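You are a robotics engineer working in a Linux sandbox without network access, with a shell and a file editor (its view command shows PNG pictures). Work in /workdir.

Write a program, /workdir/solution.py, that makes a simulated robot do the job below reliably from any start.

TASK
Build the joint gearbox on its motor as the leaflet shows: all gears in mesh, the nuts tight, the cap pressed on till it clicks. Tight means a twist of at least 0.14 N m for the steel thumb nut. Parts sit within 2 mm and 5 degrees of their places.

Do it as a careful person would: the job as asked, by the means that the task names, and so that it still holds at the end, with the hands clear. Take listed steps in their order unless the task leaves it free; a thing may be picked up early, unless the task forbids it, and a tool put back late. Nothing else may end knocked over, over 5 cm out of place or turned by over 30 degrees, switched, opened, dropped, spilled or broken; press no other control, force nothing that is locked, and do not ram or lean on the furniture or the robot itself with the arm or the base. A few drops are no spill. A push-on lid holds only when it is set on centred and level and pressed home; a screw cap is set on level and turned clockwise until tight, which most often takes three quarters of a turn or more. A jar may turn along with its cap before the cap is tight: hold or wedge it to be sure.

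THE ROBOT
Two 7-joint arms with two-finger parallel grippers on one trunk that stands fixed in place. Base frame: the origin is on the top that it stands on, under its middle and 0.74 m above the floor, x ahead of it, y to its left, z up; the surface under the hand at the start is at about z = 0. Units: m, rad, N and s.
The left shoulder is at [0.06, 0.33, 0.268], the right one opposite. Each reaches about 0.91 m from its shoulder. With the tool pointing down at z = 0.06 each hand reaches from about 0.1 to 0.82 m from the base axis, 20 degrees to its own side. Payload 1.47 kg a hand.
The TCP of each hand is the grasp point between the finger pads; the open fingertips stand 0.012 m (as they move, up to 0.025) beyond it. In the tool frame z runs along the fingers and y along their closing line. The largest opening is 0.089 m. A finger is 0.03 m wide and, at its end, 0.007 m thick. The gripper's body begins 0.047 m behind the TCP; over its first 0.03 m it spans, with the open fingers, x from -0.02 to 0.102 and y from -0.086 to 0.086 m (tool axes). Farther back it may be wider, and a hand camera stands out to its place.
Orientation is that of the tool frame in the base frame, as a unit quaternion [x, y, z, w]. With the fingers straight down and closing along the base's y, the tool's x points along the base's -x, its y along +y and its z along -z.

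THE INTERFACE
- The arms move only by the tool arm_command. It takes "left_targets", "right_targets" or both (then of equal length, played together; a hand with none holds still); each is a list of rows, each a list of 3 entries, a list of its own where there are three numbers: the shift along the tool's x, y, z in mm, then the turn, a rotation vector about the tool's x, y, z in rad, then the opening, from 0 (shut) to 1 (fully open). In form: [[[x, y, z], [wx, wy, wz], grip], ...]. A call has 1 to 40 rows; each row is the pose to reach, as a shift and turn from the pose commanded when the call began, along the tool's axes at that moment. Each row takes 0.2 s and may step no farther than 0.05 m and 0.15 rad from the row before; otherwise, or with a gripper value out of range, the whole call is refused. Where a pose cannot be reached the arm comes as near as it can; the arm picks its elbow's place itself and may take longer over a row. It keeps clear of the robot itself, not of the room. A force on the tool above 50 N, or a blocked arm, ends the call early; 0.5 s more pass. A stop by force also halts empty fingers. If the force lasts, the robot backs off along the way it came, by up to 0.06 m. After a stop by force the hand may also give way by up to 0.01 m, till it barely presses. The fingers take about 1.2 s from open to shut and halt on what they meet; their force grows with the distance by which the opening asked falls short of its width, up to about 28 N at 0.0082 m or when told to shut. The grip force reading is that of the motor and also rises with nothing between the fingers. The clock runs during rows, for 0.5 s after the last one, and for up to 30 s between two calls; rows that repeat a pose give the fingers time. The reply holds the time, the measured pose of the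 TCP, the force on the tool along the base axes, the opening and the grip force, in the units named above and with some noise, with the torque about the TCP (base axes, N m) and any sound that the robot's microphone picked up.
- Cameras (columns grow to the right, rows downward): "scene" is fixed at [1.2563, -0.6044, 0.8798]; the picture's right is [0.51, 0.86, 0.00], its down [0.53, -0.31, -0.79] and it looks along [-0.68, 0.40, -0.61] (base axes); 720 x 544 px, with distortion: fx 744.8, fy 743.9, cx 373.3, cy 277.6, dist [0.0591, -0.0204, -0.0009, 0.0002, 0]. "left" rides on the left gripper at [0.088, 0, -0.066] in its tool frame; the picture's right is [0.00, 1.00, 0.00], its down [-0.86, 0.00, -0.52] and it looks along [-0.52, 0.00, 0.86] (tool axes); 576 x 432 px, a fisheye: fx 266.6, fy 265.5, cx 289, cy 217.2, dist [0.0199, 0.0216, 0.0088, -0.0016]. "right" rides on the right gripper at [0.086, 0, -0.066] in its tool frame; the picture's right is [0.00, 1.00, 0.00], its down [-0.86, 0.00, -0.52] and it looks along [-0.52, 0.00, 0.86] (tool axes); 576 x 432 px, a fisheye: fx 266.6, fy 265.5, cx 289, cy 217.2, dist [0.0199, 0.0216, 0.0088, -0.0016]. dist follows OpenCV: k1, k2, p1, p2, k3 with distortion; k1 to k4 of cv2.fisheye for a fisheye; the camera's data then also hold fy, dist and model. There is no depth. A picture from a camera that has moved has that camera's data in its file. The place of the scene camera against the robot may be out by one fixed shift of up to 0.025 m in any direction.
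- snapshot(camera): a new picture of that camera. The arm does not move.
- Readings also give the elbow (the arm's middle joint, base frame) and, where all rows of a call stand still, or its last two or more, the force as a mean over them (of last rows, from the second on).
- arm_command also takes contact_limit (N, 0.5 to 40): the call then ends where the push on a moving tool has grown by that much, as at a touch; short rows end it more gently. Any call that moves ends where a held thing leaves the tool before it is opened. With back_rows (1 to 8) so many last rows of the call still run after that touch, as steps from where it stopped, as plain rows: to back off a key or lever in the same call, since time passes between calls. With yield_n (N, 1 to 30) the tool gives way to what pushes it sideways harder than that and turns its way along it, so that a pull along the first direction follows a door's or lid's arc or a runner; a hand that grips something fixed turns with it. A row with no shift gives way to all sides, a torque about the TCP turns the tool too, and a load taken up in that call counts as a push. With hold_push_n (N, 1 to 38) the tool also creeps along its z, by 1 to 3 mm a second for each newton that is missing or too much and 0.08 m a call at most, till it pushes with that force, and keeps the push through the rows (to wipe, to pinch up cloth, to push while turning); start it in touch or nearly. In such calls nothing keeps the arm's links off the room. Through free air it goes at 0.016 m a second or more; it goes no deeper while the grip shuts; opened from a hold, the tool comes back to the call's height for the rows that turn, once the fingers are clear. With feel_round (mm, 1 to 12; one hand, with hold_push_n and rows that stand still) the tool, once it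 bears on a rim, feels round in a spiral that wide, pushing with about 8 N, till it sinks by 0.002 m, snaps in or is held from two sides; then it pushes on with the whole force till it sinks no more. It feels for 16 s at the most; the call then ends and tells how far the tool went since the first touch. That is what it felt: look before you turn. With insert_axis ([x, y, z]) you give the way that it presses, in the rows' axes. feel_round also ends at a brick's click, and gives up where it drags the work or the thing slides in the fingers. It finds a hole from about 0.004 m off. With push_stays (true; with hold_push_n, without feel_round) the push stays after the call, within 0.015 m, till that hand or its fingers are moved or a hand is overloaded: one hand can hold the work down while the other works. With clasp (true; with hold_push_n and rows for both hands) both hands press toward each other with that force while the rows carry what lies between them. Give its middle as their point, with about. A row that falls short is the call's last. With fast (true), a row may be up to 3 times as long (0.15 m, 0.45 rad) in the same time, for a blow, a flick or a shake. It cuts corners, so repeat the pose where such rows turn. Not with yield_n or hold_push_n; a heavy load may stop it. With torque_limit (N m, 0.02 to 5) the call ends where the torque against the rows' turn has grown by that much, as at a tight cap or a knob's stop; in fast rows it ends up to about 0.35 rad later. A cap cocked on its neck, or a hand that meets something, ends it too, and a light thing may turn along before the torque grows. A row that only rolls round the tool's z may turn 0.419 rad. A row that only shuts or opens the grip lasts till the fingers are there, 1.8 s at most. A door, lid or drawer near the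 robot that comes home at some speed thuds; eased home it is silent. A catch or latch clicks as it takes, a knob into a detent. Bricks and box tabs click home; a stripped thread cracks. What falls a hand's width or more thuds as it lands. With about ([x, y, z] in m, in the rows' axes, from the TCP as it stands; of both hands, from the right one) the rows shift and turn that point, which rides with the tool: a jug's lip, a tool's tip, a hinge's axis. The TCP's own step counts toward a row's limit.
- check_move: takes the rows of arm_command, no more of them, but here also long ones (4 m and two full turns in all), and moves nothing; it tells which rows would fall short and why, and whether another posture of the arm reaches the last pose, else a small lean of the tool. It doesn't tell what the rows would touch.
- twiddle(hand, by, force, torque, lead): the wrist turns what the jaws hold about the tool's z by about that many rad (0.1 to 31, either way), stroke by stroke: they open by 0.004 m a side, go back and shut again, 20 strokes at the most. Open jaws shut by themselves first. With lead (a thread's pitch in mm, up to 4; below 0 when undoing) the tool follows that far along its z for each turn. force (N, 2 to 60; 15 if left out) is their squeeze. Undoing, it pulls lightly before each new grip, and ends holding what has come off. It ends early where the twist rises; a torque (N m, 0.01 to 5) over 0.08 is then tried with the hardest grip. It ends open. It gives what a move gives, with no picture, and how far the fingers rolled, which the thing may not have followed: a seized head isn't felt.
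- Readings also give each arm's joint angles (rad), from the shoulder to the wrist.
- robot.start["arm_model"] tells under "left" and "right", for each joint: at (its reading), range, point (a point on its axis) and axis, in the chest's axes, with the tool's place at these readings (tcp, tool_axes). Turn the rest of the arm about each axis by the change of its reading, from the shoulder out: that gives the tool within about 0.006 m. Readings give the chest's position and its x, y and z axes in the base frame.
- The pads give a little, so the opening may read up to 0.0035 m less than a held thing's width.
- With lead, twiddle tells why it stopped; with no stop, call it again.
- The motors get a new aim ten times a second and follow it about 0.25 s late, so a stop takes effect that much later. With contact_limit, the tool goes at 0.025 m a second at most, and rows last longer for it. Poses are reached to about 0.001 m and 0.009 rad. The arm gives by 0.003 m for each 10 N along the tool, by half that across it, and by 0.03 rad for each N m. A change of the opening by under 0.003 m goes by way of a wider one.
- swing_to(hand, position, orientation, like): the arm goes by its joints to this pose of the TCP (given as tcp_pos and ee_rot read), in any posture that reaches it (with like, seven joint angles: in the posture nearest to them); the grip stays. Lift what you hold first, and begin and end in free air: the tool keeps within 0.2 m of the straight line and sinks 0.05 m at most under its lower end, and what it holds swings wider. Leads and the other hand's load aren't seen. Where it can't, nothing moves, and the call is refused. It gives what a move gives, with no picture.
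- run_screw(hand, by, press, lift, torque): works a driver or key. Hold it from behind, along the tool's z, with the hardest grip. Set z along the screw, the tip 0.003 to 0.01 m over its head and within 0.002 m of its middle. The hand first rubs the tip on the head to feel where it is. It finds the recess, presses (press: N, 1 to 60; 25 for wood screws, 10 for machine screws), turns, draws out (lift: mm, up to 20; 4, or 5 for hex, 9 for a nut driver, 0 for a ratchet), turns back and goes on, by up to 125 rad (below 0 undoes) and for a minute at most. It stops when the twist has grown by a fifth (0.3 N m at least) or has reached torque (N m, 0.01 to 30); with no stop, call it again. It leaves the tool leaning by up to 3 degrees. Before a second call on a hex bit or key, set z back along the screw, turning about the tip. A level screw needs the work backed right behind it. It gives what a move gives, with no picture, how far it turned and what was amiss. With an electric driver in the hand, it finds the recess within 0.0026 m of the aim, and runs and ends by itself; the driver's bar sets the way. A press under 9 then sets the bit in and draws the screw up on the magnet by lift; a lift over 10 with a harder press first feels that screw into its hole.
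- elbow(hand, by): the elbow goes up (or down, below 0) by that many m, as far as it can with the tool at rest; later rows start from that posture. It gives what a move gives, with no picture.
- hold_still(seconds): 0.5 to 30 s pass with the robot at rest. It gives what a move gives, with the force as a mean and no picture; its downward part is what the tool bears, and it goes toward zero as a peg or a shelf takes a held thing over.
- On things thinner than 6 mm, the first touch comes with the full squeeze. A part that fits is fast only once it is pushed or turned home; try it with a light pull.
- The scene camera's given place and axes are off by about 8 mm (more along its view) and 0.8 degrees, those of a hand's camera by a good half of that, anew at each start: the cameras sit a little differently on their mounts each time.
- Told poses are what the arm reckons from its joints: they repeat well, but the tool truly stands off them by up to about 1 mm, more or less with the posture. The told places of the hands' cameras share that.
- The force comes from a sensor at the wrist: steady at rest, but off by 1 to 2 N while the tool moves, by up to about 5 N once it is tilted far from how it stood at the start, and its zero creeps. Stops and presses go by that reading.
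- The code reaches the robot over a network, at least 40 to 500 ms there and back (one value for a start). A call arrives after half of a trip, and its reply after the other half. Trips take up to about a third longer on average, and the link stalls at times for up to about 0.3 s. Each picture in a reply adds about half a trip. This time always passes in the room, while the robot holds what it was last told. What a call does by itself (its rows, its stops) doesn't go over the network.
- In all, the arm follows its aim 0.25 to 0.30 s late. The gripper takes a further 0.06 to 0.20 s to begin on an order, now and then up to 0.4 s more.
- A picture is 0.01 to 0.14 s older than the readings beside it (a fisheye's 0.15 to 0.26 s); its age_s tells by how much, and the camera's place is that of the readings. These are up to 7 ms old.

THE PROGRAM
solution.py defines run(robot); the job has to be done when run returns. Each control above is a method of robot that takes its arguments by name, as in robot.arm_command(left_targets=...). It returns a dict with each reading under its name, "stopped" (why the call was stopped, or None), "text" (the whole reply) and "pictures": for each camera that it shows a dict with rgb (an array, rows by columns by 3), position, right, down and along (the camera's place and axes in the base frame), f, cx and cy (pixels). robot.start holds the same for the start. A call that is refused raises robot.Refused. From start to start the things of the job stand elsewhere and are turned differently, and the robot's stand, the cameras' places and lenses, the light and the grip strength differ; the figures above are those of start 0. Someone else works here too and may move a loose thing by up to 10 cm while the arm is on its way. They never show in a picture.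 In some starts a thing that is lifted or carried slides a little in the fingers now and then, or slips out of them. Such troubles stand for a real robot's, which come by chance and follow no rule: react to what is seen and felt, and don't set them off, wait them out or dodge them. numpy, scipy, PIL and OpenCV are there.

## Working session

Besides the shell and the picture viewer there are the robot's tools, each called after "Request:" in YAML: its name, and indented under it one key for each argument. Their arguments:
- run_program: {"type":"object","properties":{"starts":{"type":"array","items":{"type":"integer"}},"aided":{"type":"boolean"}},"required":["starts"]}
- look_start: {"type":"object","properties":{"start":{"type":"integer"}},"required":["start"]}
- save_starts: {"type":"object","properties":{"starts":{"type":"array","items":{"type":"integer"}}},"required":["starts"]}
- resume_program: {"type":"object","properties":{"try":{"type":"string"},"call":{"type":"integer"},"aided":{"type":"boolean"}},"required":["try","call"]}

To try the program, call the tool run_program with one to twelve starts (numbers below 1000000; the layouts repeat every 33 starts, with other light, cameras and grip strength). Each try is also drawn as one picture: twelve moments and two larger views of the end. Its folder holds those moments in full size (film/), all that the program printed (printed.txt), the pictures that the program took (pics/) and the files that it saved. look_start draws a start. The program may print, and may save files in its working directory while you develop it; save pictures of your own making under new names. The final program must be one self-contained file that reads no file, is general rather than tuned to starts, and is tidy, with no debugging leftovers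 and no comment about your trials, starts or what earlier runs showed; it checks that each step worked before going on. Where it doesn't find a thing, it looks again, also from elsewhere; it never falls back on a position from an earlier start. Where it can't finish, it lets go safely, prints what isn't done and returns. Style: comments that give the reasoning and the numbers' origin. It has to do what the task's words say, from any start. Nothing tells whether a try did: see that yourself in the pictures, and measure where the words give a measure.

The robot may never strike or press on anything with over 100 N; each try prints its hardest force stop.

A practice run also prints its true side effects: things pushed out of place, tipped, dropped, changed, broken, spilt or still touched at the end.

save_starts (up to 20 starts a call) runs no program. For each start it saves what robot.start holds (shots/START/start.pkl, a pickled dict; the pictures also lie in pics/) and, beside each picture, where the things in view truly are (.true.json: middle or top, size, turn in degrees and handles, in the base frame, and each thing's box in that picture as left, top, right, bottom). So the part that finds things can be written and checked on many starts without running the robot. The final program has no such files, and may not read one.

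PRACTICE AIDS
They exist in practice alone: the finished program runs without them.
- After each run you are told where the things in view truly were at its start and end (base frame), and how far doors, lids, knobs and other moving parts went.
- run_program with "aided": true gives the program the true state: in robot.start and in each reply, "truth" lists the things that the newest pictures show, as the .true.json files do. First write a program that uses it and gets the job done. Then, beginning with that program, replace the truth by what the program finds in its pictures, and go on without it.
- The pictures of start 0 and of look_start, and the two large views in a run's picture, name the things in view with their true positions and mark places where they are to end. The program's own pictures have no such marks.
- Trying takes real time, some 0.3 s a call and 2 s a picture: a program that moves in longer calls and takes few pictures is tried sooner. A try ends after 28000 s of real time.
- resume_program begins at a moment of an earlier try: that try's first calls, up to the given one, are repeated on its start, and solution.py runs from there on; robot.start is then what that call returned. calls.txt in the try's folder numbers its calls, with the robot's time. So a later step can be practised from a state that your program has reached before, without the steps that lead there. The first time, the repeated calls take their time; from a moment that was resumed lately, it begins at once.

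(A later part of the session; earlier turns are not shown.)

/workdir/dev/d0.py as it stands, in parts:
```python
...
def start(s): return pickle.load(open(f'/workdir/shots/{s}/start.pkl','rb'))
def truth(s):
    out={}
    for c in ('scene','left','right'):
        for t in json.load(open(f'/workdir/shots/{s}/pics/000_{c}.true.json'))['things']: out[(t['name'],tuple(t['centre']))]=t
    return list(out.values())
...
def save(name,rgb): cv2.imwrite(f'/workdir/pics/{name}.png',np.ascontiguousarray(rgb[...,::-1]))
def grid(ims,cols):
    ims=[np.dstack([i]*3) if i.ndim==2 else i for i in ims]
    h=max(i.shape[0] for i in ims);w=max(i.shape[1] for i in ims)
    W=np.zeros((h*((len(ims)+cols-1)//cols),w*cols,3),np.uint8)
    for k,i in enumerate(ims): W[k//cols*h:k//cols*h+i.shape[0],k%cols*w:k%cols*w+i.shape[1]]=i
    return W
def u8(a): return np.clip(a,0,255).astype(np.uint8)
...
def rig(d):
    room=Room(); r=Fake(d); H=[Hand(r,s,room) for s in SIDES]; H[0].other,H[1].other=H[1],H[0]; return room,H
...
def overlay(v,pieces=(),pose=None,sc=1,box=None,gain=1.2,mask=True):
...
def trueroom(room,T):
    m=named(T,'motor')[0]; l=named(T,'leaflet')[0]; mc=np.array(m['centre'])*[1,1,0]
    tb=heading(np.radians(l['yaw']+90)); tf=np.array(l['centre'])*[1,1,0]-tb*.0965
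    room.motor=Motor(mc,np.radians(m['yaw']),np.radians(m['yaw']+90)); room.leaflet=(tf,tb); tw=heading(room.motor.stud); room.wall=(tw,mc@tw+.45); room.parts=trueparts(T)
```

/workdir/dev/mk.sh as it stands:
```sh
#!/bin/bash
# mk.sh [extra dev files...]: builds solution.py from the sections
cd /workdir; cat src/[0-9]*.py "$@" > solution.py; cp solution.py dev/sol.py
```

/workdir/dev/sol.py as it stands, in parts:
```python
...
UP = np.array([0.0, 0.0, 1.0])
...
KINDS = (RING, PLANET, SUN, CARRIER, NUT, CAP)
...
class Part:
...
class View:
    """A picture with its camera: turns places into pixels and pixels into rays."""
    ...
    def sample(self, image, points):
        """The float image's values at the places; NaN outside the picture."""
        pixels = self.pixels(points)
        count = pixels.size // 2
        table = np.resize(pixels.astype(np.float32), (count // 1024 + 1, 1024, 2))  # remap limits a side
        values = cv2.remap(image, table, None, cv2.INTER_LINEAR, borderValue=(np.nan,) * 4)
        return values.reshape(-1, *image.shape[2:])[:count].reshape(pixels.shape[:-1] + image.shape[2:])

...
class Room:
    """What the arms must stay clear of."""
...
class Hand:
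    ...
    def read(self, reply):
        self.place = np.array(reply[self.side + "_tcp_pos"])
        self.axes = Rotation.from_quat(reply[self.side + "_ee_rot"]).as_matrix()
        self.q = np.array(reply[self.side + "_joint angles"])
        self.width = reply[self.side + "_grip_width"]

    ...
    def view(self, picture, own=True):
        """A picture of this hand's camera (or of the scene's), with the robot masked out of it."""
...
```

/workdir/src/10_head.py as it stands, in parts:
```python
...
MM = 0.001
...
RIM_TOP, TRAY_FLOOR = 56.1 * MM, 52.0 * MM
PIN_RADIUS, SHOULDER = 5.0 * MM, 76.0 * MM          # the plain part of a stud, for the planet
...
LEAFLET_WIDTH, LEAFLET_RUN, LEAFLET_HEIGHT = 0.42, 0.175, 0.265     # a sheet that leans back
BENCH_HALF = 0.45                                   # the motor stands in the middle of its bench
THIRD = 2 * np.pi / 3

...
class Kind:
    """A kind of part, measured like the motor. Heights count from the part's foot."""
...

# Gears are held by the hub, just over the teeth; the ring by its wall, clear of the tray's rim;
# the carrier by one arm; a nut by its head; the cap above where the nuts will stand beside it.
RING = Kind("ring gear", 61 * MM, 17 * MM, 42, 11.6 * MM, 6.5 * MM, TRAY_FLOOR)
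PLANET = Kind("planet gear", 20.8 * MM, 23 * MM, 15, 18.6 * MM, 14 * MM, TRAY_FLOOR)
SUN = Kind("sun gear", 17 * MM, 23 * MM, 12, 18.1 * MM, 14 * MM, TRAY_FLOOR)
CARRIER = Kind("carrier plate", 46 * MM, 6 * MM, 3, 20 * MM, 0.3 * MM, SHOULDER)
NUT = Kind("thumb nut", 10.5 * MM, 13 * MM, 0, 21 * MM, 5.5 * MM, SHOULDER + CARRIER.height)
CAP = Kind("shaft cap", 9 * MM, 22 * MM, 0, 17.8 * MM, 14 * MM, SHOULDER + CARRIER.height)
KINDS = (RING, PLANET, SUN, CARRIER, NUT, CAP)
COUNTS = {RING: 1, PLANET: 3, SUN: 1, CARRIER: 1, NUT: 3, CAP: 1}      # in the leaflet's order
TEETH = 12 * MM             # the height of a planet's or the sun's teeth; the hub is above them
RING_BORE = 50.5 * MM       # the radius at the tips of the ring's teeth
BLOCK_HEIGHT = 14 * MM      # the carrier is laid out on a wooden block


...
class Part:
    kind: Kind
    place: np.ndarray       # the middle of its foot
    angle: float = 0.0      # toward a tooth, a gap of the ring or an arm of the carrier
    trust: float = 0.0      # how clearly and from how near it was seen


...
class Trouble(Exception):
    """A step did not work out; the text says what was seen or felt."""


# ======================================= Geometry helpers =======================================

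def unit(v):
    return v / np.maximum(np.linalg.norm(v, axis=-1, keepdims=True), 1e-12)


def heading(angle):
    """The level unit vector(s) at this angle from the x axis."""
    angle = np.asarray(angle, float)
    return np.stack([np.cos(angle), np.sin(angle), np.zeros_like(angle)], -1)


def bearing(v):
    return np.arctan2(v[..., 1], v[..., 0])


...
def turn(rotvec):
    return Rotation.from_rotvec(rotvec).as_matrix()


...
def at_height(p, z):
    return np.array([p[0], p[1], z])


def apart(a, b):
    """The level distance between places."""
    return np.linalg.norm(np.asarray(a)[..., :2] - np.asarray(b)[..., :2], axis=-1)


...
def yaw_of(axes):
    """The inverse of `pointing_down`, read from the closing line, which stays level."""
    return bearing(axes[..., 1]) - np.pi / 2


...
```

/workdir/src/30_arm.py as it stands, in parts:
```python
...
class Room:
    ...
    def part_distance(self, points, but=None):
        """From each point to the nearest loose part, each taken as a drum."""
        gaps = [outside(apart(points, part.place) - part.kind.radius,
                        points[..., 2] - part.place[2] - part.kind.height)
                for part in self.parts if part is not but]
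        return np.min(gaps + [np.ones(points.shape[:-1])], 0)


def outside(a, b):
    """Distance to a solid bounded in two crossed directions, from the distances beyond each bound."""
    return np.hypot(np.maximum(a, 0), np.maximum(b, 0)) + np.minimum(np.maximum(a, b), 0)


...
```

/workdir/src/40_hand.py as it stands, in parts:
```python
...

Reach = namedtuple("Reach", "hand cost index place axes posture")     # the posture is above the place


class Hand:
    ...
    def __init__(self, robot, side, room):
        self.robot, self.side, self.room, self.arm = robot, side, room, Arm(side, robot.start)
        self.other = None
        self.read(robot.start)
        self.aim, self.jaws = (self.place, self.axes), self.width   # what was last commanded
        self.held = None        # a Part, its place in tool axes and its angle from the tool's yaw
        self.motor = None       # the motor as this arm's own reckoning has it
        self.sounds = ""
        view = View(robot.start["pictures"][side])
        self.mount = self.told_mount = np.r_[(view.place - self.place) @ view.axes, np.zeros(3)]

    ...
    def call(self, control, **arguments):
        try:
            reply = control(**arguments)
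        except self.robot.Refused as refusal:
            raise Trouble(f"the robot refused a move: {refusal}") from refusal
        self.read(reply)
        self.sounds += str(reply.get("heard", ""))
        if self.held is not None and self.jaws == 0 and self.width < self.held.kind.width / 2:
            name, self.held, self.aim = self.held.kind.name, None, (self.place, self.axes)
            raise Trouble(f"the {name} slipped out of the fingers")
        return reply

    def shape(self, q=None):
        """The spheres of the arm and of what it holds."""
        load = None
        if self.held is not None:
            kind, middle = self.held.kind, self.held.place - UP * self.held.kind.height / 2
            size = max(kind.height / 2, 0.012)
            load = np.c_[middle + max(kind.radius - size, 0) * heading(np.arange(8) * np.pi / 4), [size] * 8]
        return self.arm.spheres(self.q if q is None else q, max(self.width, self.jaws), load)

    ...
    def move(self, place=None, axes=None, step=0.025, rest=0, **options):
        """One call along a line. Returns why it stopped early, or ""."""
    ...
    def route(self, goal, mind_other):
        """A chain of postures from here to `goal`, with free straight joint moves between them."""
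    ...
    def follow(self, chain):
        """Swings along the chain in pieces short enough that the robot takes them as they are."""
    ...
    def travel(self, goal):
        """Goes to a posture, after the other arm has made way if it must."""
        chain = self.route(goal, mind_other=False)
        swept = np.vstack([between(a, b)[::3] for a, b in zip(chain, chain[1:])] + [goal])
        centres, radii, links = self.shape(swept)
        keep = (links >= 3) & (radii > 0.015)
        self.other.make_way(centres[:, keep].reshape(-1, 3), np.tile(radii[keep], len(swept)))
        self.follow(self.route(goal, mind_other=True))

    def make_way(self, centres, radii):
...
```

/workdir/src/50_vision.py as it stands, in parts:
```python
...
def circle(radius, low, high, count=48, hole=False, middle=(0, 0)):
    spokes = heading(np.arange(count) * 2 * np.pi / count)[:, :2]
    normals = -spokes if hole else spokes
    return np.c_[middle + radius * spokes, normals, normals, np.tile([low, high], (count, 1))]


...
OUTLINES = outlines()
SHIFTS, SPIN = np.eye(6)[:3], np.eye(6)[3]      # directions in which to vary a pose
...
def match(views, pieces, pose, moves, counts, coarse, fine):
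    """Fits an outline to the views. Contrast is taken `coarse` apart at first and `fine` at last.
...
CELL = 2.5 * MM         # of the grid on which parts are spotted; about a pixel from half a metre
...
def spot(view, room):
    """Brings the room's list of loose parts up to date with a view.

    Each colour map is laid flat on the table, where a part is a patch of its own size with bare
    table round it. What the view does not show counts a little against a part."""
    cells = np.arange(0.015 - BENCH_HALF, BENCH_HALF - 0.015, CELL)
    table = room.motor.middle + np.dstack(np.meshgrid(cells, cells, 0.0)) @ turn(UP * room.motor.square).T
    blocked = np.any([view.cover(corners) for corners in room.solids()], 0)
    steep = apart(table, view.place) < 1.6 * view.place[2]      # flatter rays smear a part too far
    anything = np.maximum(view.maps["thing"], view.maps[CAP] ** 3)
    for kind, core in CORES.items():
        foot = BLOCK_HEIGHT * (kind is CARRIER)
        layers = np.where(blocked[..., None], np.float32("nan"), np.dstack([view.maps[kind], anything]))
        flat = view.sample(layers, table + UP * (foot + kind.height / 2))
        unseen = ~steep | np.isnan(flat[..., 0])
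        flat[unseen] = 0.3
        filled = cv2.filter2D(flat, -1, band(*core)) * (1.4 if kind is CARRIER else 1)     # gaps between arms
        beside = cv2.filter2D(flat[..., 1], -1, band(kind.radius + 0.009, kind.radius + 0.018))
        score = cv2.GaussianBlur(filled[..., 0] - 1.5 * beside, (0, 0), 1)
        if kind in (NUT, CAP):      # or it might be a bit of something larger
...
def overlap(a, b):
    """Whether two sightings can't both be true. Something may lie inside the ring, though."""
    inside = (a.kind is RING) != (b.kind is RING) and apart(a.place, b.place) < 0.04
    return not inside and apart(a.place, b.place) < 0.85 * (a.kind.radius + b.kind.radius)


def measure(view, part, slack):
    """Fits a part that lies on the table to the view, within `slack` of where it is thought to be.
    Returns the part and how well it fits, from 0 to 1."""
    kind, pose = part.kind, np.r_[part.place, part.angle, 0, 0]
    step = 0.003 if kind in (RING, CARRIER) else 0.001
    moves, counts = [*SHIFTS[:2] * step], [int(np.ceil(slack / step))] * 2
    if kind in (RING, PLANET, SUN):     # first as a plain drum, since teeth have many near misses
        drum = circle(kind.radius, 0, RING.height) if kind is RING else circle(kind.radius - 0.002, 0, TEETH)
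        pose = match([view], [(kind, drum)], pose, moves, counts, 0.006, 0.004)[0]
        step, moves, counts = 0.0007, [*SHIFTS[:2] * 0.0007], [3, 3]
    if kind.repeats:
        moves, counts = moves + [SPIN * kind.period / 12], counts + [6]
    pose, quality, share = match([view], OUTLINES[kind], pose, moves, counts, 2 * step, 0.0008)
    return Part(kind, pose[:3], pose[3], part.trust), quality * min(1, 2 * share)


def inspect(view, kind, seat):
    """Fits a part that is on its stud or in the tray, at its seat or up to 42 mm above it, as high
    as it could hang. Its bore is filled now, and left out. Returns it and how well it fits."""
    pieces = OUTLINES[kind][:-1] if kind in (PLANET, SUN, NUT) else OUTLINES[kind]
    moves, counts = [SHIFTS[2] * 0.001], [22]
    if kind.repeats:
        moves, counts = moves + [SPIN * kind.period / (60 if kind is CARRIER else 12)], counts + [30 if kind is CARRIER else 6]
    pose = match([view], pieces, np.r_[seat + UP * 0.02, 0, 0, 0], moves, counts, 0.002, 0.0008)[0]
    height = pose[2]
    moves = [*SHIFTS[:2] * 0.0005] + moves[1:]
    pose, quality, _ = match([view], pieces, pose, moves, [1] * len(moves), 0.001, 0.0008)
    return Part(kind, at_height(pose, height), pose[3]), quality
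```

```bash
cd /workdir; sed -n 70,135p runs/019_start3/calls.txt | cut -c1-100 | paste - - - ; cat > solution.py <<'E'
import numpy as np
def run(robot):
    for c in ("right","left","scene"):
        o = robot.snapshot(camera=c)
    print(robot.start["right_tcp_pos"], robot.start["right_force"], robot.start["right_grip_width"])
    for t in o["truth"]:
        if "ring" in t["name"] or "motor" in t["name"]: print(t)
E
```

```text
70 198.1 s arm_command	71 200.1 s arm_command	72 201.2 s swing_to
73 204.9 s swing_to	74 206.3 s arm_command	75 209.5 s arm_command
76 210.9 s arm_command	77 213.1 s arm_command	78 214.1 s swing_to
79 215.5 s arm_command	80 216.7 s hold_still	81 217.0 s snapshot
82 217.6 s check_move	83 218.7 s arm_command	84 219.8 s arm_command
85 224.0 s arm_command	86 225.8 s arm_command	87 228.0 s arm_command
88 229.2 s hold_still	89 229.5 s snapshot	90 233.2 s swing_to
91 234.3 s swing_to	92 235.5 s hold_still	93 235.7 s snapshot
94 237.2 s arm_command	95 239.7 s arm_command	96 256.8 s arm_command
97 258.2 s arm_command	98 275.2 s arm_command	99 276.8 s arm_command
100 281.5 s arm_command	101 283.2 s arm_command	102 300.2 s arm_command
103 301.8 s arm_command	104 313.6 s arm_command	105 314.8 s arm_command
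106 317.0 s arm_command	107 318.2 s swing_to	108 321.9 s swing_to
109 323.2 s arm_command	110 326.4 s arm_command	111 327.8 s arm_command
112 330.1 s arm_command	113 331.1 s swing_to	114 332.7 s arm_command
115 333.9 s hold_still	116 334.2 s snapshot	117 334.8 s check_move
118 336.0 s arm_command	119 337.1 s arm_command	120 341.1 s arm_command
121 342.9 s arm_command	122 345.1 s arm_command	123 346.3 s hold_still
124 346.6 s snapshot	125 350.5 s swing_to	126 351.5 s swing_to
127 352.7 s hold_still	128 353.0 s snapshot	129 354.5 s arm_command
130 356.7 s arm_command	131 365.6 s arm_command	132 366.6 s arm_command
133 368.1 s arm_command	134 370.2 s arm_command	135 371.4 s hold_still
```

Request:
resume_program:
  try: "019_start3"
  call: 95
  aided: true

```text
start 3: the program ran to its end; ended at 241 s after 3 calls; force stops 0; side effects: ring gear is still touched; picture: runs/020_start3/film.png
truly, at the start (base frame, m): ring gear middle [0.294, 0.308, 0.009], turned -179.0 degrees; planet gear middle [0.152, 0.423, 0.012], turned 110.0 degrees; planet gear middle [0.234, -0.018, 0.012], turned -50.0 degrees; planet gear middle [0.101, 0.228, 0.012], turned -77.0 degrees; sun gear middle [0.23, 0.495, 0.012], turned 21.0 degrees; carrier plate middle [0.324, -0.081, 0.017], turned -92.0 degrees; steel thumb nut middle [0.208, -0.277, 0.007], turned 49.0 degrees; steel thumb nut middle [0.055, -0.087, 0.007], turned 73.0 degrees; steel thumb nut middle [0.08, 0.111, 0.007], turned -64.0 degrees; shaft cap middle [0.412, 0.1, 0.011], turned -82.0 degrees; gearbox leaflet middle [0.576, 0.041, 0.133], turned -97.0 degrees; joint motor middle [0.28, 0.12, 0.047], turned -90.0 degrees; round wooden block middle [0.317, -0.08, 0.007], turned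 166.0 degrees
truly, at the end (base frame, m): ring gear middle [0.28, 0.121, 0.061], turned -75.0 degrees; planet gear middle [0.152, 0.423, 0.012], turned 110.0 degrees; planet gear middle [0.234, -0.018, 0.012], turned -50.0 degrees; planet gear middle [0.101, 0.228, 0.012], turned -77.0 degrees; sun gear middle [0.23, 0.495, 0.012], turned 21.0 degrees; carrier plate middle [0.324, -0.081, 0.017], turned -92.0 degrees; steel thumb nut middle [0.208, -0.277, 0.007], turned 49.0 degrees; steel thumb nut middle [0.055, -0.087, 0.007], turned 73.0 degrees; steel thumb nut middle [0.08, 0.111, 0.007], turned -64.0 degrees; shaft cap middle [0.412, 0.1, 0.011], turned -82.0 degrees; joint motor middle [0.28, 0.12, 0.047], turned -90.0 degrees; round wooden block middle [0.317, -0.08, 0.007], turned 166.0 degrees; gearbox leaflet middle [0.576, 0.041, 0.133], turned -97.0 degrees
[0.3125, 0.165, 0.0874] [-0.5, -0.6, 1.1] 0.0116
{'name': 'ring gear', 'centre': [0.28, 0.121, 0.061], 'size': [0.122, 0.122, 0.017], 'yaw': -75.0, 'tilt': 0, 'foot_top_z': [0.052, 0.069]}
{'name': 'joint motor', 'centre': [0.28, 0.12, 0.047], 'size': [0.14, 0.14, 0.094], 'yaw': -90.0, 'tilt': 0, 'foot_top_z': [0.0, 0.094]}
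```

```bash
cd /workdir; dev/mk.sh dev/log.py; cat >> dev/d0.py <<'E'

def runviews(run,idx=None):
    """views of a logged run (dev/log.py)"""
    D=pickle.load(open(f'/workdir/runs/{run}/log.pkl','rb')); s=int(run.split('start')[1])
    d=dict(D['start']); d['pictures']=D.get('startpics') or start(s%33 if s>36 else s)['pictures']
    room,H=rig(d); out=[]
    for i,e in enumerate(D['log']):
        if idx is not None and i not in idx: continue
        for h in H: h.read(e['last']); h.jaws=0
        c=e['cam']; h=H[1] if c=='right' else H[0]
        if e['mount'] is not None: h.mount=e['mount']
        p=dict(e['pic']); p['rgb']=cv2.imdecode(p['rgb'],1)
        v=h.view(p,c!='scene'); v.i=i; v.truth=e['truth']; v.tool=(h.place,h.axes,h.width); v.who=e['who']; v.cam=c
        v.held=e['held'] and Part([k for k in KINDS if k.name==e['held'][0]][0],*e['held'][1:3]); out.append(v)
    return room,H,out
E
cat > dev/q2.py <<'E'
from d0 import *
room,H,V=runviews('019_start0',[14,17,18,19,29,30,31,34,37,38,39,50,51,52,26])
ims=[]
for v in V:
    ims.append(overlay(v,sc=2,box=(208,140,368,300),mask=False,gain=1.4)); cv2.putText(ims[-1],str(v.i),(5,20),0,.7,(255,255,0),2)
save('a',grid(ims,5))
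E
cd dev; python q2.py
```

```text
(no output)
```

View /workdir/pics/a.png

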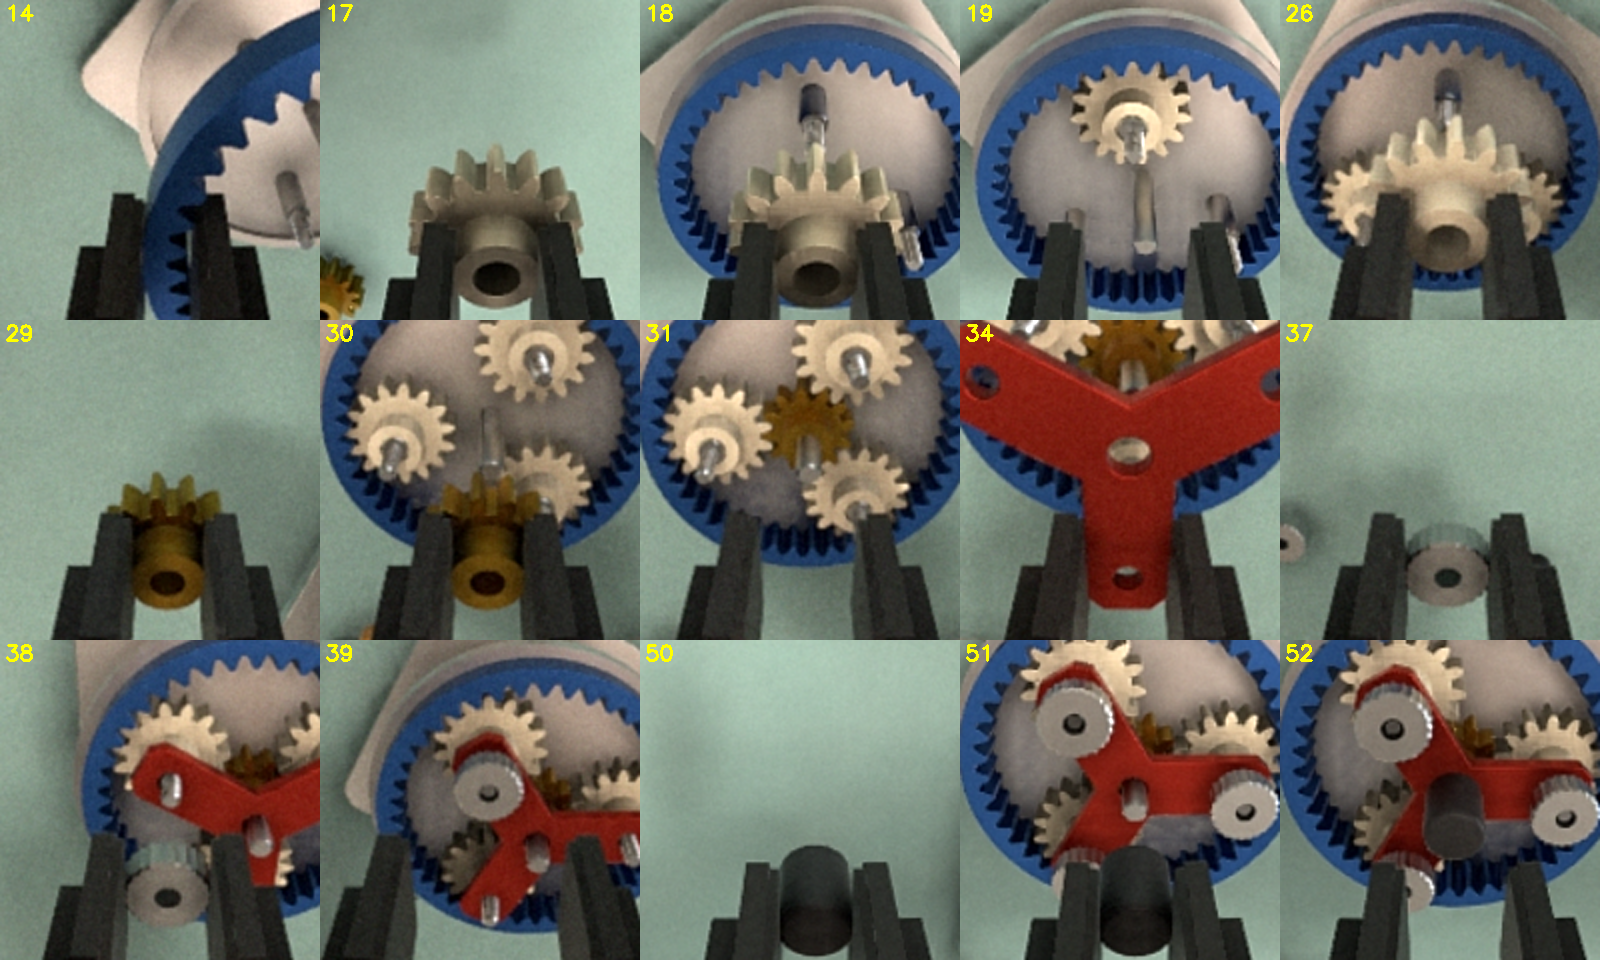

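```bash
cd /workdir/dev; cat > q3.py <<'E'
from d0 import *
ims=[];ext=[]
for s in range(33):
    T=truth(s); room=Room(); trueroom(room,T); m=room.motor; tw=room.wall[0]
    ext+=[((p.place-m.middle)@tw,(p.place-m.middle)@np.cross(UP,tw)) for p in room.parts]
    if s not in (0,3,7,11,14,20,25,30): continue
    d=start(s); c=np.arange(-.9,.9,.0045)
    P=m.middle+c[::-1,None,None]*tw+c[None,::-1,None]*np.cross(UP,tw)
    v=View(d['pictures']['scene']); im=np.nan_to_num(v.sample(v.rgb.astype(np.float32),P))
    loc=(P-v.place)@v.axes; im[np.hypot(loc[...,0],loc[...,1])>.75*loc[...,2]]=0
    im=u8(im*1.3)
    for a in (.45,.6):
        k=int(a/.0045); cv2.rectangle(im,(200-k,100),(200+k,300),(255,255,0),1)
    ims.append(im)
ext=np.array(ext); print(ext.min(0),ext.max(0))
save('a',grid(ims,4))
E
python q3.py
```

```text
[-0.333 -0.397] [0.186 0.459]
```

View /workdir/pics/a.png

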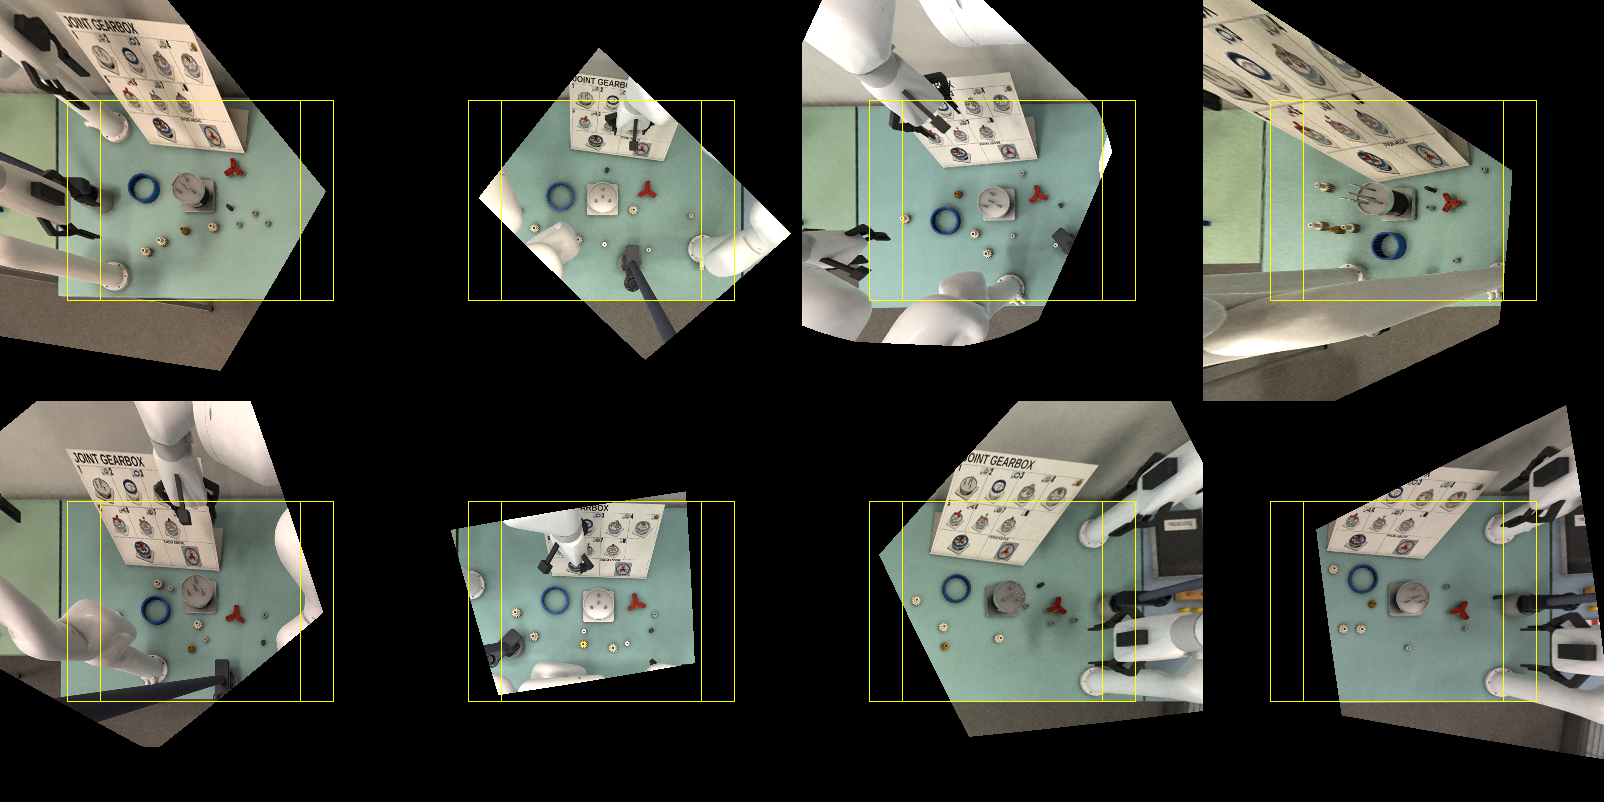

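```bash
cd /workdir; cp -r src dev/src_v1; python - <<'E'
import re
def sub(f,a,b,n=1):
    s=open(f).read(); assert s.count(a)>=1,(f,a); open(f,'w').write(s.replace(a,b) if n==0 else s.replace(a,b,n))
f='src/10_head.py'
sub(f,'''BENCH_HALF = 0.45                                   # the motor stands in the middle of its bench
''','''BENCH_DEPTH, BENCH_WIDTH = 0.9, 1.24                # the motor stands in the middle of its bench
''')
sub(f,'''# Gears are held by the hub, just over the teeth; the ring by its wall, clear of the tray's rim;
# the carrier by one arm; a nut by its head; the cap above where the nuts will stand beside it.
RING = Kind("ring gear", 61 * MM, 17 * MM, 42, 11.6 * MM, 6.5 * MM, TRAY_FLOOR)
PLANET = Kind("planet gear", 20.8 * MM, 23 * MM, 15, 18.6 * MM, 14 * MM, TRAY_FLOOR)
SUN = Kind("sun gear", 17 * MM, 23 * MM, 12, 18.1 * MM, 14 * MM, TRAY_FLOOR)
CARRIER = Kind("carrier plate", 46 * MM, 6 * MM, 3, 20 * MM, 0.3 * MM, SHOULDER)
NUT = Kind("thumb nut", 10.5 * MM, 13 * MM, 0, 21 * MM, 5.5 * MM, SHOULDER + CARRIER.height)
CAP = Kind("shaft cap", 9 * MM, 22 * MM, 0, 17.8 * MM, 14 * MM, SHOULDER + CARRIER.height)
KINDS = (RING, PLANET, SUN, CARRIER, NUT, CAP)
''','''# Each part is held as deep as the fingers can follow it home: gears by the hub, just over the teeth;
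# the ring by its wall, clear of the tray's rim; the carrier between one arm's end and the fork of
# the other two, clear of the ring; a nut by its head; the cap between the nuts.
RING = Kind("ring gear", 61 * MM, 17 * MM, 42, 11.6 * MM, 6 * MM, TRAY_FLOOR)
PLANET = Kind("planet gear", 20.8 * MM, 23 * MM, 15, 18.6 * MM, 13.5 * MM, TRAY_FLOOR)
SUN = Kind("sun gear", 17 * MM, 23 * MM, 12, 17.8 * MM, 13.5 * MM, TRAY_FLOOR)
CARRIER = Kind("carrier plate", 46 * MM, 6 * MM, 3, 64.7 * MM, -4.5 * MM, SHOULDER)
NUT = Kind("thumb nut", 10.5 * MM, 13 * MM, 0, 21 * MM, 2 * MM, SHOULDER + CARRIER.height)
CAP = Kind("shaft cap", 9 * MM, 22 * MM, 0, 17.8 * MM, 10 * MM, SHOULDER + CARRIER.height)
BLOCK = Kind("wooden block", 16 * MM, 14 * MM, 0, 0, 0, 0)      # the carrier is laid out on it
''')
sub(f,'''BLOCK_HEIGHT = 14 * MM      # the carrier is laid out on a wooden block
''','')
sub(f,'''    trust: float = 0.0      # how clearly and from how near it was seen
''','''    tilt: tuple = (0.0, 0.0)    # then about x and y, as a rotation vector
    trust: float = 0.0      # how clearly and from how near it was seen

    @classmethod
    def at(cls, kind, place, axes):
        hinge = np.cross(UP, axes[:, 2])
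        tilt = unit(hinge + [1e-9, 0, 0]) * np.arctan2(np.linalg.norm(hinge), axes[2, 2])
        return cls(kind, place, bearing(turn(-tilt) @ axes[:, 0]), tuple(tilt[:2]))

    @classmethod
    def posed(cls, kind, pose):
        return cls(kind, pose[:3], pose[3], tuple(pose[4:]))

    @property
    def pose(self):
        return np.r_[self.place, self.angle, self.tilt]

    @property
    def axes(self):
        return turn([*self.tilt, 0]) @ turn(UP * self.angle)

    @property
    def middle(self):
        return self.place + self.axes[:, 2] * self.kind.height / 2
''')
f='src/30_arm.py'
sub(f,'''        gaps = [outside(apart(points, part.place) - part.kind.radius,
                        points[..., 2] - part.place[2] - part.kind.height)
''','''        gaps = [outside(apart(points, part.middle) - part.kind.radius,
                        points[..., 2] - part.middle[2] - part.kind.height / 2)
''')
f='src/40_hand.py'
sub(f,'''# the posture is above the place
''','''# the posture is above the place
Hold = namedtuple("Hold", "kind place axes")                          # a part's pose in tool axes
''')
sub(f,'''        self.held = None        # a Part, its place in tool axes and its angle from the tool's yaw
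''','''        self.held = None        # a Hold
''')
sub(f,'''            name, self.held, self.aim = self.held.kind.name, None, (self.place, self.axes)
            raise Trouble(f"the {name} slipped out of the fingers")
        return reply
''','''            part, self.held, self.aim = self.holding(), None, (self.place, self.axes)
            raise Slip(part)
        return reply

    def hold(self, part):
        self.held = Hold(part.kind, (part.place - self.place) @ self.axes, self.axes.T @ part.axes)

    def holding(self):
        return Part.at(self.held.kind, self.place + self.axes @ self.held.place, self.axes @ self.held.axes)
''')
sub(f,'''            kind, middle = self.held.kind, self.held.place - UP * self.held.kind.height / 2
            size = max(kind.height / 2, 0.012)
            load = np.c_[middle + max(kind.radius - size, 0) * heading(np.arange(8) * np.pi / 4), [size] * 8]
''','''            kind, size = self.held.kind, max(self.held.kind.height / 2, 0.012)
            centres = max(kind.radius - size, 0) * heading(np.arange(8) * np.pi / 4) + UP * kind.height / 2
            load = np.c_[self.held.place + centres @ self.held.axes.T, [size] * 8]
''')
sub(f,'''            raise Trouble(f"the robot refused a move: {refusal}") from refusal
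''','''            raise Refusal(f"the robot refused a move: {refusal}") from refusal
''')
sub(f,'''        self.follow(self.route(goal, mind_other=True))
''','''        for rise in (0.04, 0.08):
            try:
                return self.follow(self.route(goal, mind_other=True))
            except Refusal:     # the robot wants more free air round a swing than this plan does
                self.move(self.place + UP * rise)
        return self.follow(self.route(goal, mind_other=True))
''')
f='src/10_head.py'
sub(f,'''    """A step did not work out; the text says what was seen or felt."""
''','''    """A step did not work out; the text says what was seen or felt."""


class Refusal(Trouble):
    """The robot would not make a move."""


class Slip(Trouble):
    """A part left the fingers, about where `part` has it."""

    def __init__(self, part):
        super().__init__(f"the {part.kind.name} slipped out of the fingers")
        self.part = part
''')
f='src/50_vision.py'
sub(f,'''    cells = np.arange(0.015 - BENCH_HALF, BENCH_HALF - 0.015, CELL)
    table = room.motor.middle + np.dstack(np.meshgrid(cells, cells, 0.0)) @ turn(UP * room.motor.square).T
''','''    cells = [np.arange(0.015 - size / 2, size / 2 - 0.015, CELL) for size in (BENCH_DEPTH, BENCH_WIDTH)]
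    table = room.motor.middle + np.dstack(np.meshgrid(*cells, 0.0)) @ turn(UP * bearing(room.wall[0])).T
''')
sub(f,"foot = BLOCK_HEIGHT * (kind is CARRIER)","foot = BLOCK.height * (kind is CARRIER)")
sub(f,'''    """Whether two sightings can't both be true. Something may lie inside the ring, though."""
    inside = (a.kind is RING) != (b.kind is RING) and apart(a.place, b.place) < 0.04
    return not inside and apart(a.place, b.place) < 0.85 * (a.kind.radius + b.kind.radius)
''','''    """Whether two sightings can't both be true. Something may lie inside the ring, though, and the
    carrier on its block."""
    inside = (a.kind is RING) != (b.kind is RING) and apart(a.middle, b.middle) < 0.04
    stacked = {a.kind, b.kind} == {CARRIER, BLOCK}
    return not (inside or stacked) and apart(a.middle, b.middle) < 0.85 * (a.kind.radius + b.kind.radius)
''')
s=open(f).read(); s=s[:s.index("def measure(")]
s+='''def measure(view, part, slack):
    """Fits a part that stands upright to the view, within `slack` of where it is thought to be.
    Returns the part and how well it fits, from 0 to 1."""
    kind, fits = part.kind, []
    ray = (part.place - view.place) / (part.place - view.place)[2]
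    for foot in (BLOCK.height, 0.0) if kind is CARRIER else (0.0,):
        pose = np.r_[part.place + ray * (foot - part.place[2]), part.angle, 0, 0]
        step = 0.003 if kind in (RING, CARRIER) else 0.001
        moves, counts = [*SHIFTS[:2] * step], [int(np.ceil(slack / step))] * 2
        if kind in (RING, PLANET, SUN):     # first as a plain drum, since teeth have many near misses
            drum = circle(kind.radius, 0, RING.height) if kind is RING else circle(kind.radius - 0.002, 0, TEETH)
            pose = match([view], [(kind, drum)], pose, moves, counts, 0.006, 0.004)[0]
            step, moves, counts = 0.0007, [*SHIFTS[:2] * 0.0007], [3, 3]
        if kind.repeats:
            moves, counts = moves + [SPIN * kind.period / 12], counts + [6]
        pose, quality, share = match([view], OUTLINES[kind], pose, moves, counts, 2 * step, 0.0008)
        fits.append((Part(kind, pose[:3], pose[3], trust=part.trust), quality * min(1, 2 * share)))
    return max(fits, key=lambda fit: fit[1])


def refit(view, part, way, slack):
    """Fits a part in the fingers, which may lie up to `slack` off along `way` and be turned a little.
    Returns it and how well it fits."""
    kind = part.kind
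    moves, counts = [np.r_[way * 0.001, 0, 0, 0]], [int(slack / 0.001)]
    if kind in (PLANET, SUN):
        moves, counts = moves + [SPIN * kind.period / 16], counts + [5]
    pose, quality, _ = match([view], OUTLINES[kind], part.pose, moves, counts, 0.0016, 0.0008)
    return Part.posed(kind, pose), quality


def locate(view, part):
    """Fits the ring or the carrier in all six freedoms; they are large enough for that in a near view."""
    ray = unit(part.place - view.place)
    moves = [np.r_[way, 0, 0, 0] for way in (ray * 0.003, UP * 0.002, unit(np.cross(ray, UP)) * 0.001)]
    moves += [*np.eye(6)[4:] * 0.035, SPIN * 0.01]
    pose, quality, _ = match([view], OUTLINES[part.kind], part.pose, moves, (1, 4, 0, 3, 3, 0), 0.003, 0.0008)
    return Part.posed(part.kind, pose), quality


def inspect(view, kind, seat):
    """Fits a part that is on its stud or in the tray, at its seat or up to 42 mm above it, as high
    as it could hang. Its bore is filled now, and left out. Returns it and how well it fits."""
    pieces = OUTLINES[kind][:-1] if kind in (PLANET, SUN, NUT) else OUTLINES[kind]
    moves, counts = [SHIFTS[2] * 0.001], [22]
    if kind.repeats:
        moves, counts = moves + [SPIN * kind.period / (60 if kind is CARRIER else 12)], counts + [30 if kind is CARRIER else 6]
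    pose = match([view], pieces, np.r_[seat + UP * 0.02, 0, 0, 0], moves, counts, 0.002, 0.0008)[0]
    height = pose[2]
    moves = [*SHIFTS[:2] * 0.0005] + moves[1:]
    pose, quality, _ = match([view], pieces, pose, moves, [1] * len(moves), 0.001, 0.0008)
    return Part(kind, at_height(pose, height), pose[3]), quality


'''
open(f,'w').write(s)
E
sed -i 's/BENCH_HALF/BENCH_DEPTH \/ 2/' src/60_job.py; sed -i 's/for k in KINDS/for k in COUNTS/' dev/d0.py; dev/mk.sh dev/log.py
cat > dev/q4.py <<'E'
from d0 import *
np.set_printoptions(precision=1)
for r in ('019_start0','019_start3','019_start7'):
  room,H,V=runviews(r)
  for v in V:
    if v.held is None: continue
    p,a,w=v.tool; k=v.held.kind; part=Part(k,p+a@v.held.place,v.held.angle+yaw_of(a))
    t0=time.time()
    if k in (RING,CARRIER):
        f,q=locate(v,part); print(r,v.i,k.name,'locate',(f.place-part.place)@a/MM,'tilt',np.degrees(np.r_[f.tilt,0]@a),'spin %.1f q %.2f'%(np.degrees(f.angle-part.angle),q),'%.1fs'%(time.time()-t0))
    f,q=refit(v,part,a[:,2],.01); print(r,v.i,k.name,'z',(f.place-part.place)@a/MM,'spin %.1f q %.2f'%(np.degrees(f.angle-part.angle),q))
E
cd dev; python q4.py
```

```text
019_start0 13 ring gear locate [-0.5  0.5 -0.2] tilt [-0.5 -0.5 -0. ] spin -0.2 q 0.72 1.3s
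019_start0 13 ring gear z [ 0.   0.  -0.9] spin 0.0 q 0.68
019_start0 14 ring gear locate [-0.9  0.6  0.2] tilt [-0.4 -0.4 -0. ] spin -0.3 q 0.72 1.1s
019_start0 14 ring gear z [-0.  -0.  -1.3] spin 0.0 q 0.62
019_start0 17 planet gear z [-0.   0.  -0.3] spin 0.2 q 0.52
019_start0 18 planet gear z [0. 0. 0.] spin -0.1 q 0.46
019_start0 21 planet gear z [-0.  -0.  -0.1] spin 0.5 q 0.38
019_start0 22 planet gear z [ 0.   0.  -0.3] spin 1.0 q 0.41
019_start0 25 planet gear z [ 0.   0.  -0.3] spin 0.6 q 0.45
019_start0 26 planet gear z [-0.  -0.  -0.4] spin 2.0 q 0.30
019_start0 29 sun gear z [ 0.   0.  -0.1] spin 0.7 q 0.50
019_start0 30 sun gear z [0.  0.  0.1] spin 0.4 q 0.57
019_start0 33 carrier plate locate [0.3 0.2 1.4] tilt [ 0.2 -0.4  0. ] spin -0.5 q 0.74 0.3s
019_start0 33 carrier plate z [0.  0.  1.5] spin 0.0 q 0.79
019_start0 34 carrier plate locate [-0.2  0.2  1. ] tilt [ 0.4  0.7 -0. ] spin -0.5 q 0.93 0.3s
019_start0 34 carrier plate z [-0.  -0.   0.8] spin 0.0 q 0.89
019_start0 37 thumb nut z [0. 0. 0.] spin 0.0 q 0.95
019_start0 38 thumb nut z [-0.   0.   0.1] spin 0.0 q 0.91
019_start0 41 thumb nut z [ 0.   0.  -0.3] spin 0.0 q 0.96
019_start0 42 thumb nut z [ 0.   0.  -0.3] spin 0.0 q 0.93
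019_start0 46 thumb nut z [-0.  -0.   0.4] spin 0.0 q 0.96
019_start0 47 thumb nut z [ 0.  -0.   0.4] spin 0.0 q 0.94
019_start0 50 shaft cap z [0.  0.  0.1] spin 0.0 q 0.96
019_start0 51 shaft cap z [ 0.  -0.   0.3] spin 0.0 q 0.66
019_start3 13 ring gear locate [-0.2 -0.4  0.1] tilt [ 0.2 -0.3  0. ] spin 0.1 q 0.69 1.0s
019_start3 13 ring gear z [ 0.   0.  -0.1] spin 0.0 q 0.67
019_start3 14 ring gear locate [-0.   1.1 10.6] tilt [-5.1 -0.6  0. ] spin -0.0 q 0.70 1.2s
019_start3 14 ring gear z [ 0.  -0.  10.2] spin 0.0 q 0.30
019_start3 16 ring gear locate [-0.  -0.5  0.4] tilt [ 0.3  0.  -0. ] spin -0.0 q 0.70 1.2s
019_start3 16 ring gear z [0. 0. 0.] spin 0.0 q 0.69
019_start3 17 ring gear locate [-0.  -0.3  0.6] tilt [-0.2  0.1 -0. ] spin 0.0 q 0.70 1.1s
019_start3 17 ring gear z [ 0.  -0.   0.3] spin 0.0 q 0.67
019_start3 19 ring gear locate [ 0.1 -0.5  0.1] tilt [ 0.2 -0.3 -0. ] spin 0.1 q 0.69 1.0s
019_start3 19 ring gear z [-0.  0. -0.] spin 0.0 q 0.68
019_start3 20 ring gear locate [ 0.2 -0.3  0.8] tilt [-0.2  0.1 -0. ] spin 0.1 q 0.70 1.1s
019_start3 20 ring gear z [ 0.  -0.   0.6] spin 0.0 q 0.68
019_start3 23 planet gear z [ 0.  -0.   0.3] spin 0.0 q 0.41
019_start3 24 planet gear z [-0.  -0.   0.5] spin -0.1 q 0.30
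019_start3 28 planet gear z [-0.   0.  -0.1] spin 0.5 q 0.32
019_start3 29 planet gear z [ 0.   0.  -0.1] spin -4.2 q 0.38
019_start3 33 planet gear z [-0.  -0.   0.2] spin 0.8 q 0.50
019_start3 34 planet gear z [-0.  -0.   0.1] spin 5.0 q 0.47
019_start3 38 sun gear z [-0.   0.   0.1] spin -3.3 q 0.60
019_start3 39 sun gear z [0.  0.  0.3] spin -3.2 q 0.55
019_start7 13 ring gear locate [0.1 0.5 0.1] tilt [-0.8 -0.6 -0. ] spin -0.0 q 0.69 1.0s
019_start7 13 ring gear z [ 0.   0.  -0.3] spin 0.0 q 0.66
019_start7 14 ring gear locate [0.1 0.6 0.1] tilt [-0.3 -0.4  0. ] spin 0.0 q 0.70 0.9s
019_start7 14 ring gear z [ 0.  -0.  -0.1] spin 0.0 q 0.67
019_start7 17 planet gear z [-0.   0.  -0.2] spin 0.8 q 0.51
019_start7 18 planet gear z [0. 0. 0.] spin 1.1 q 0.23
019_start7 21 planet gear z [0. 0. 0.] spin 0.2 q 0.41
019_start7 22 planet gear z [ 0.  -0.  -0.2] spin 0.7 q 0.43
```

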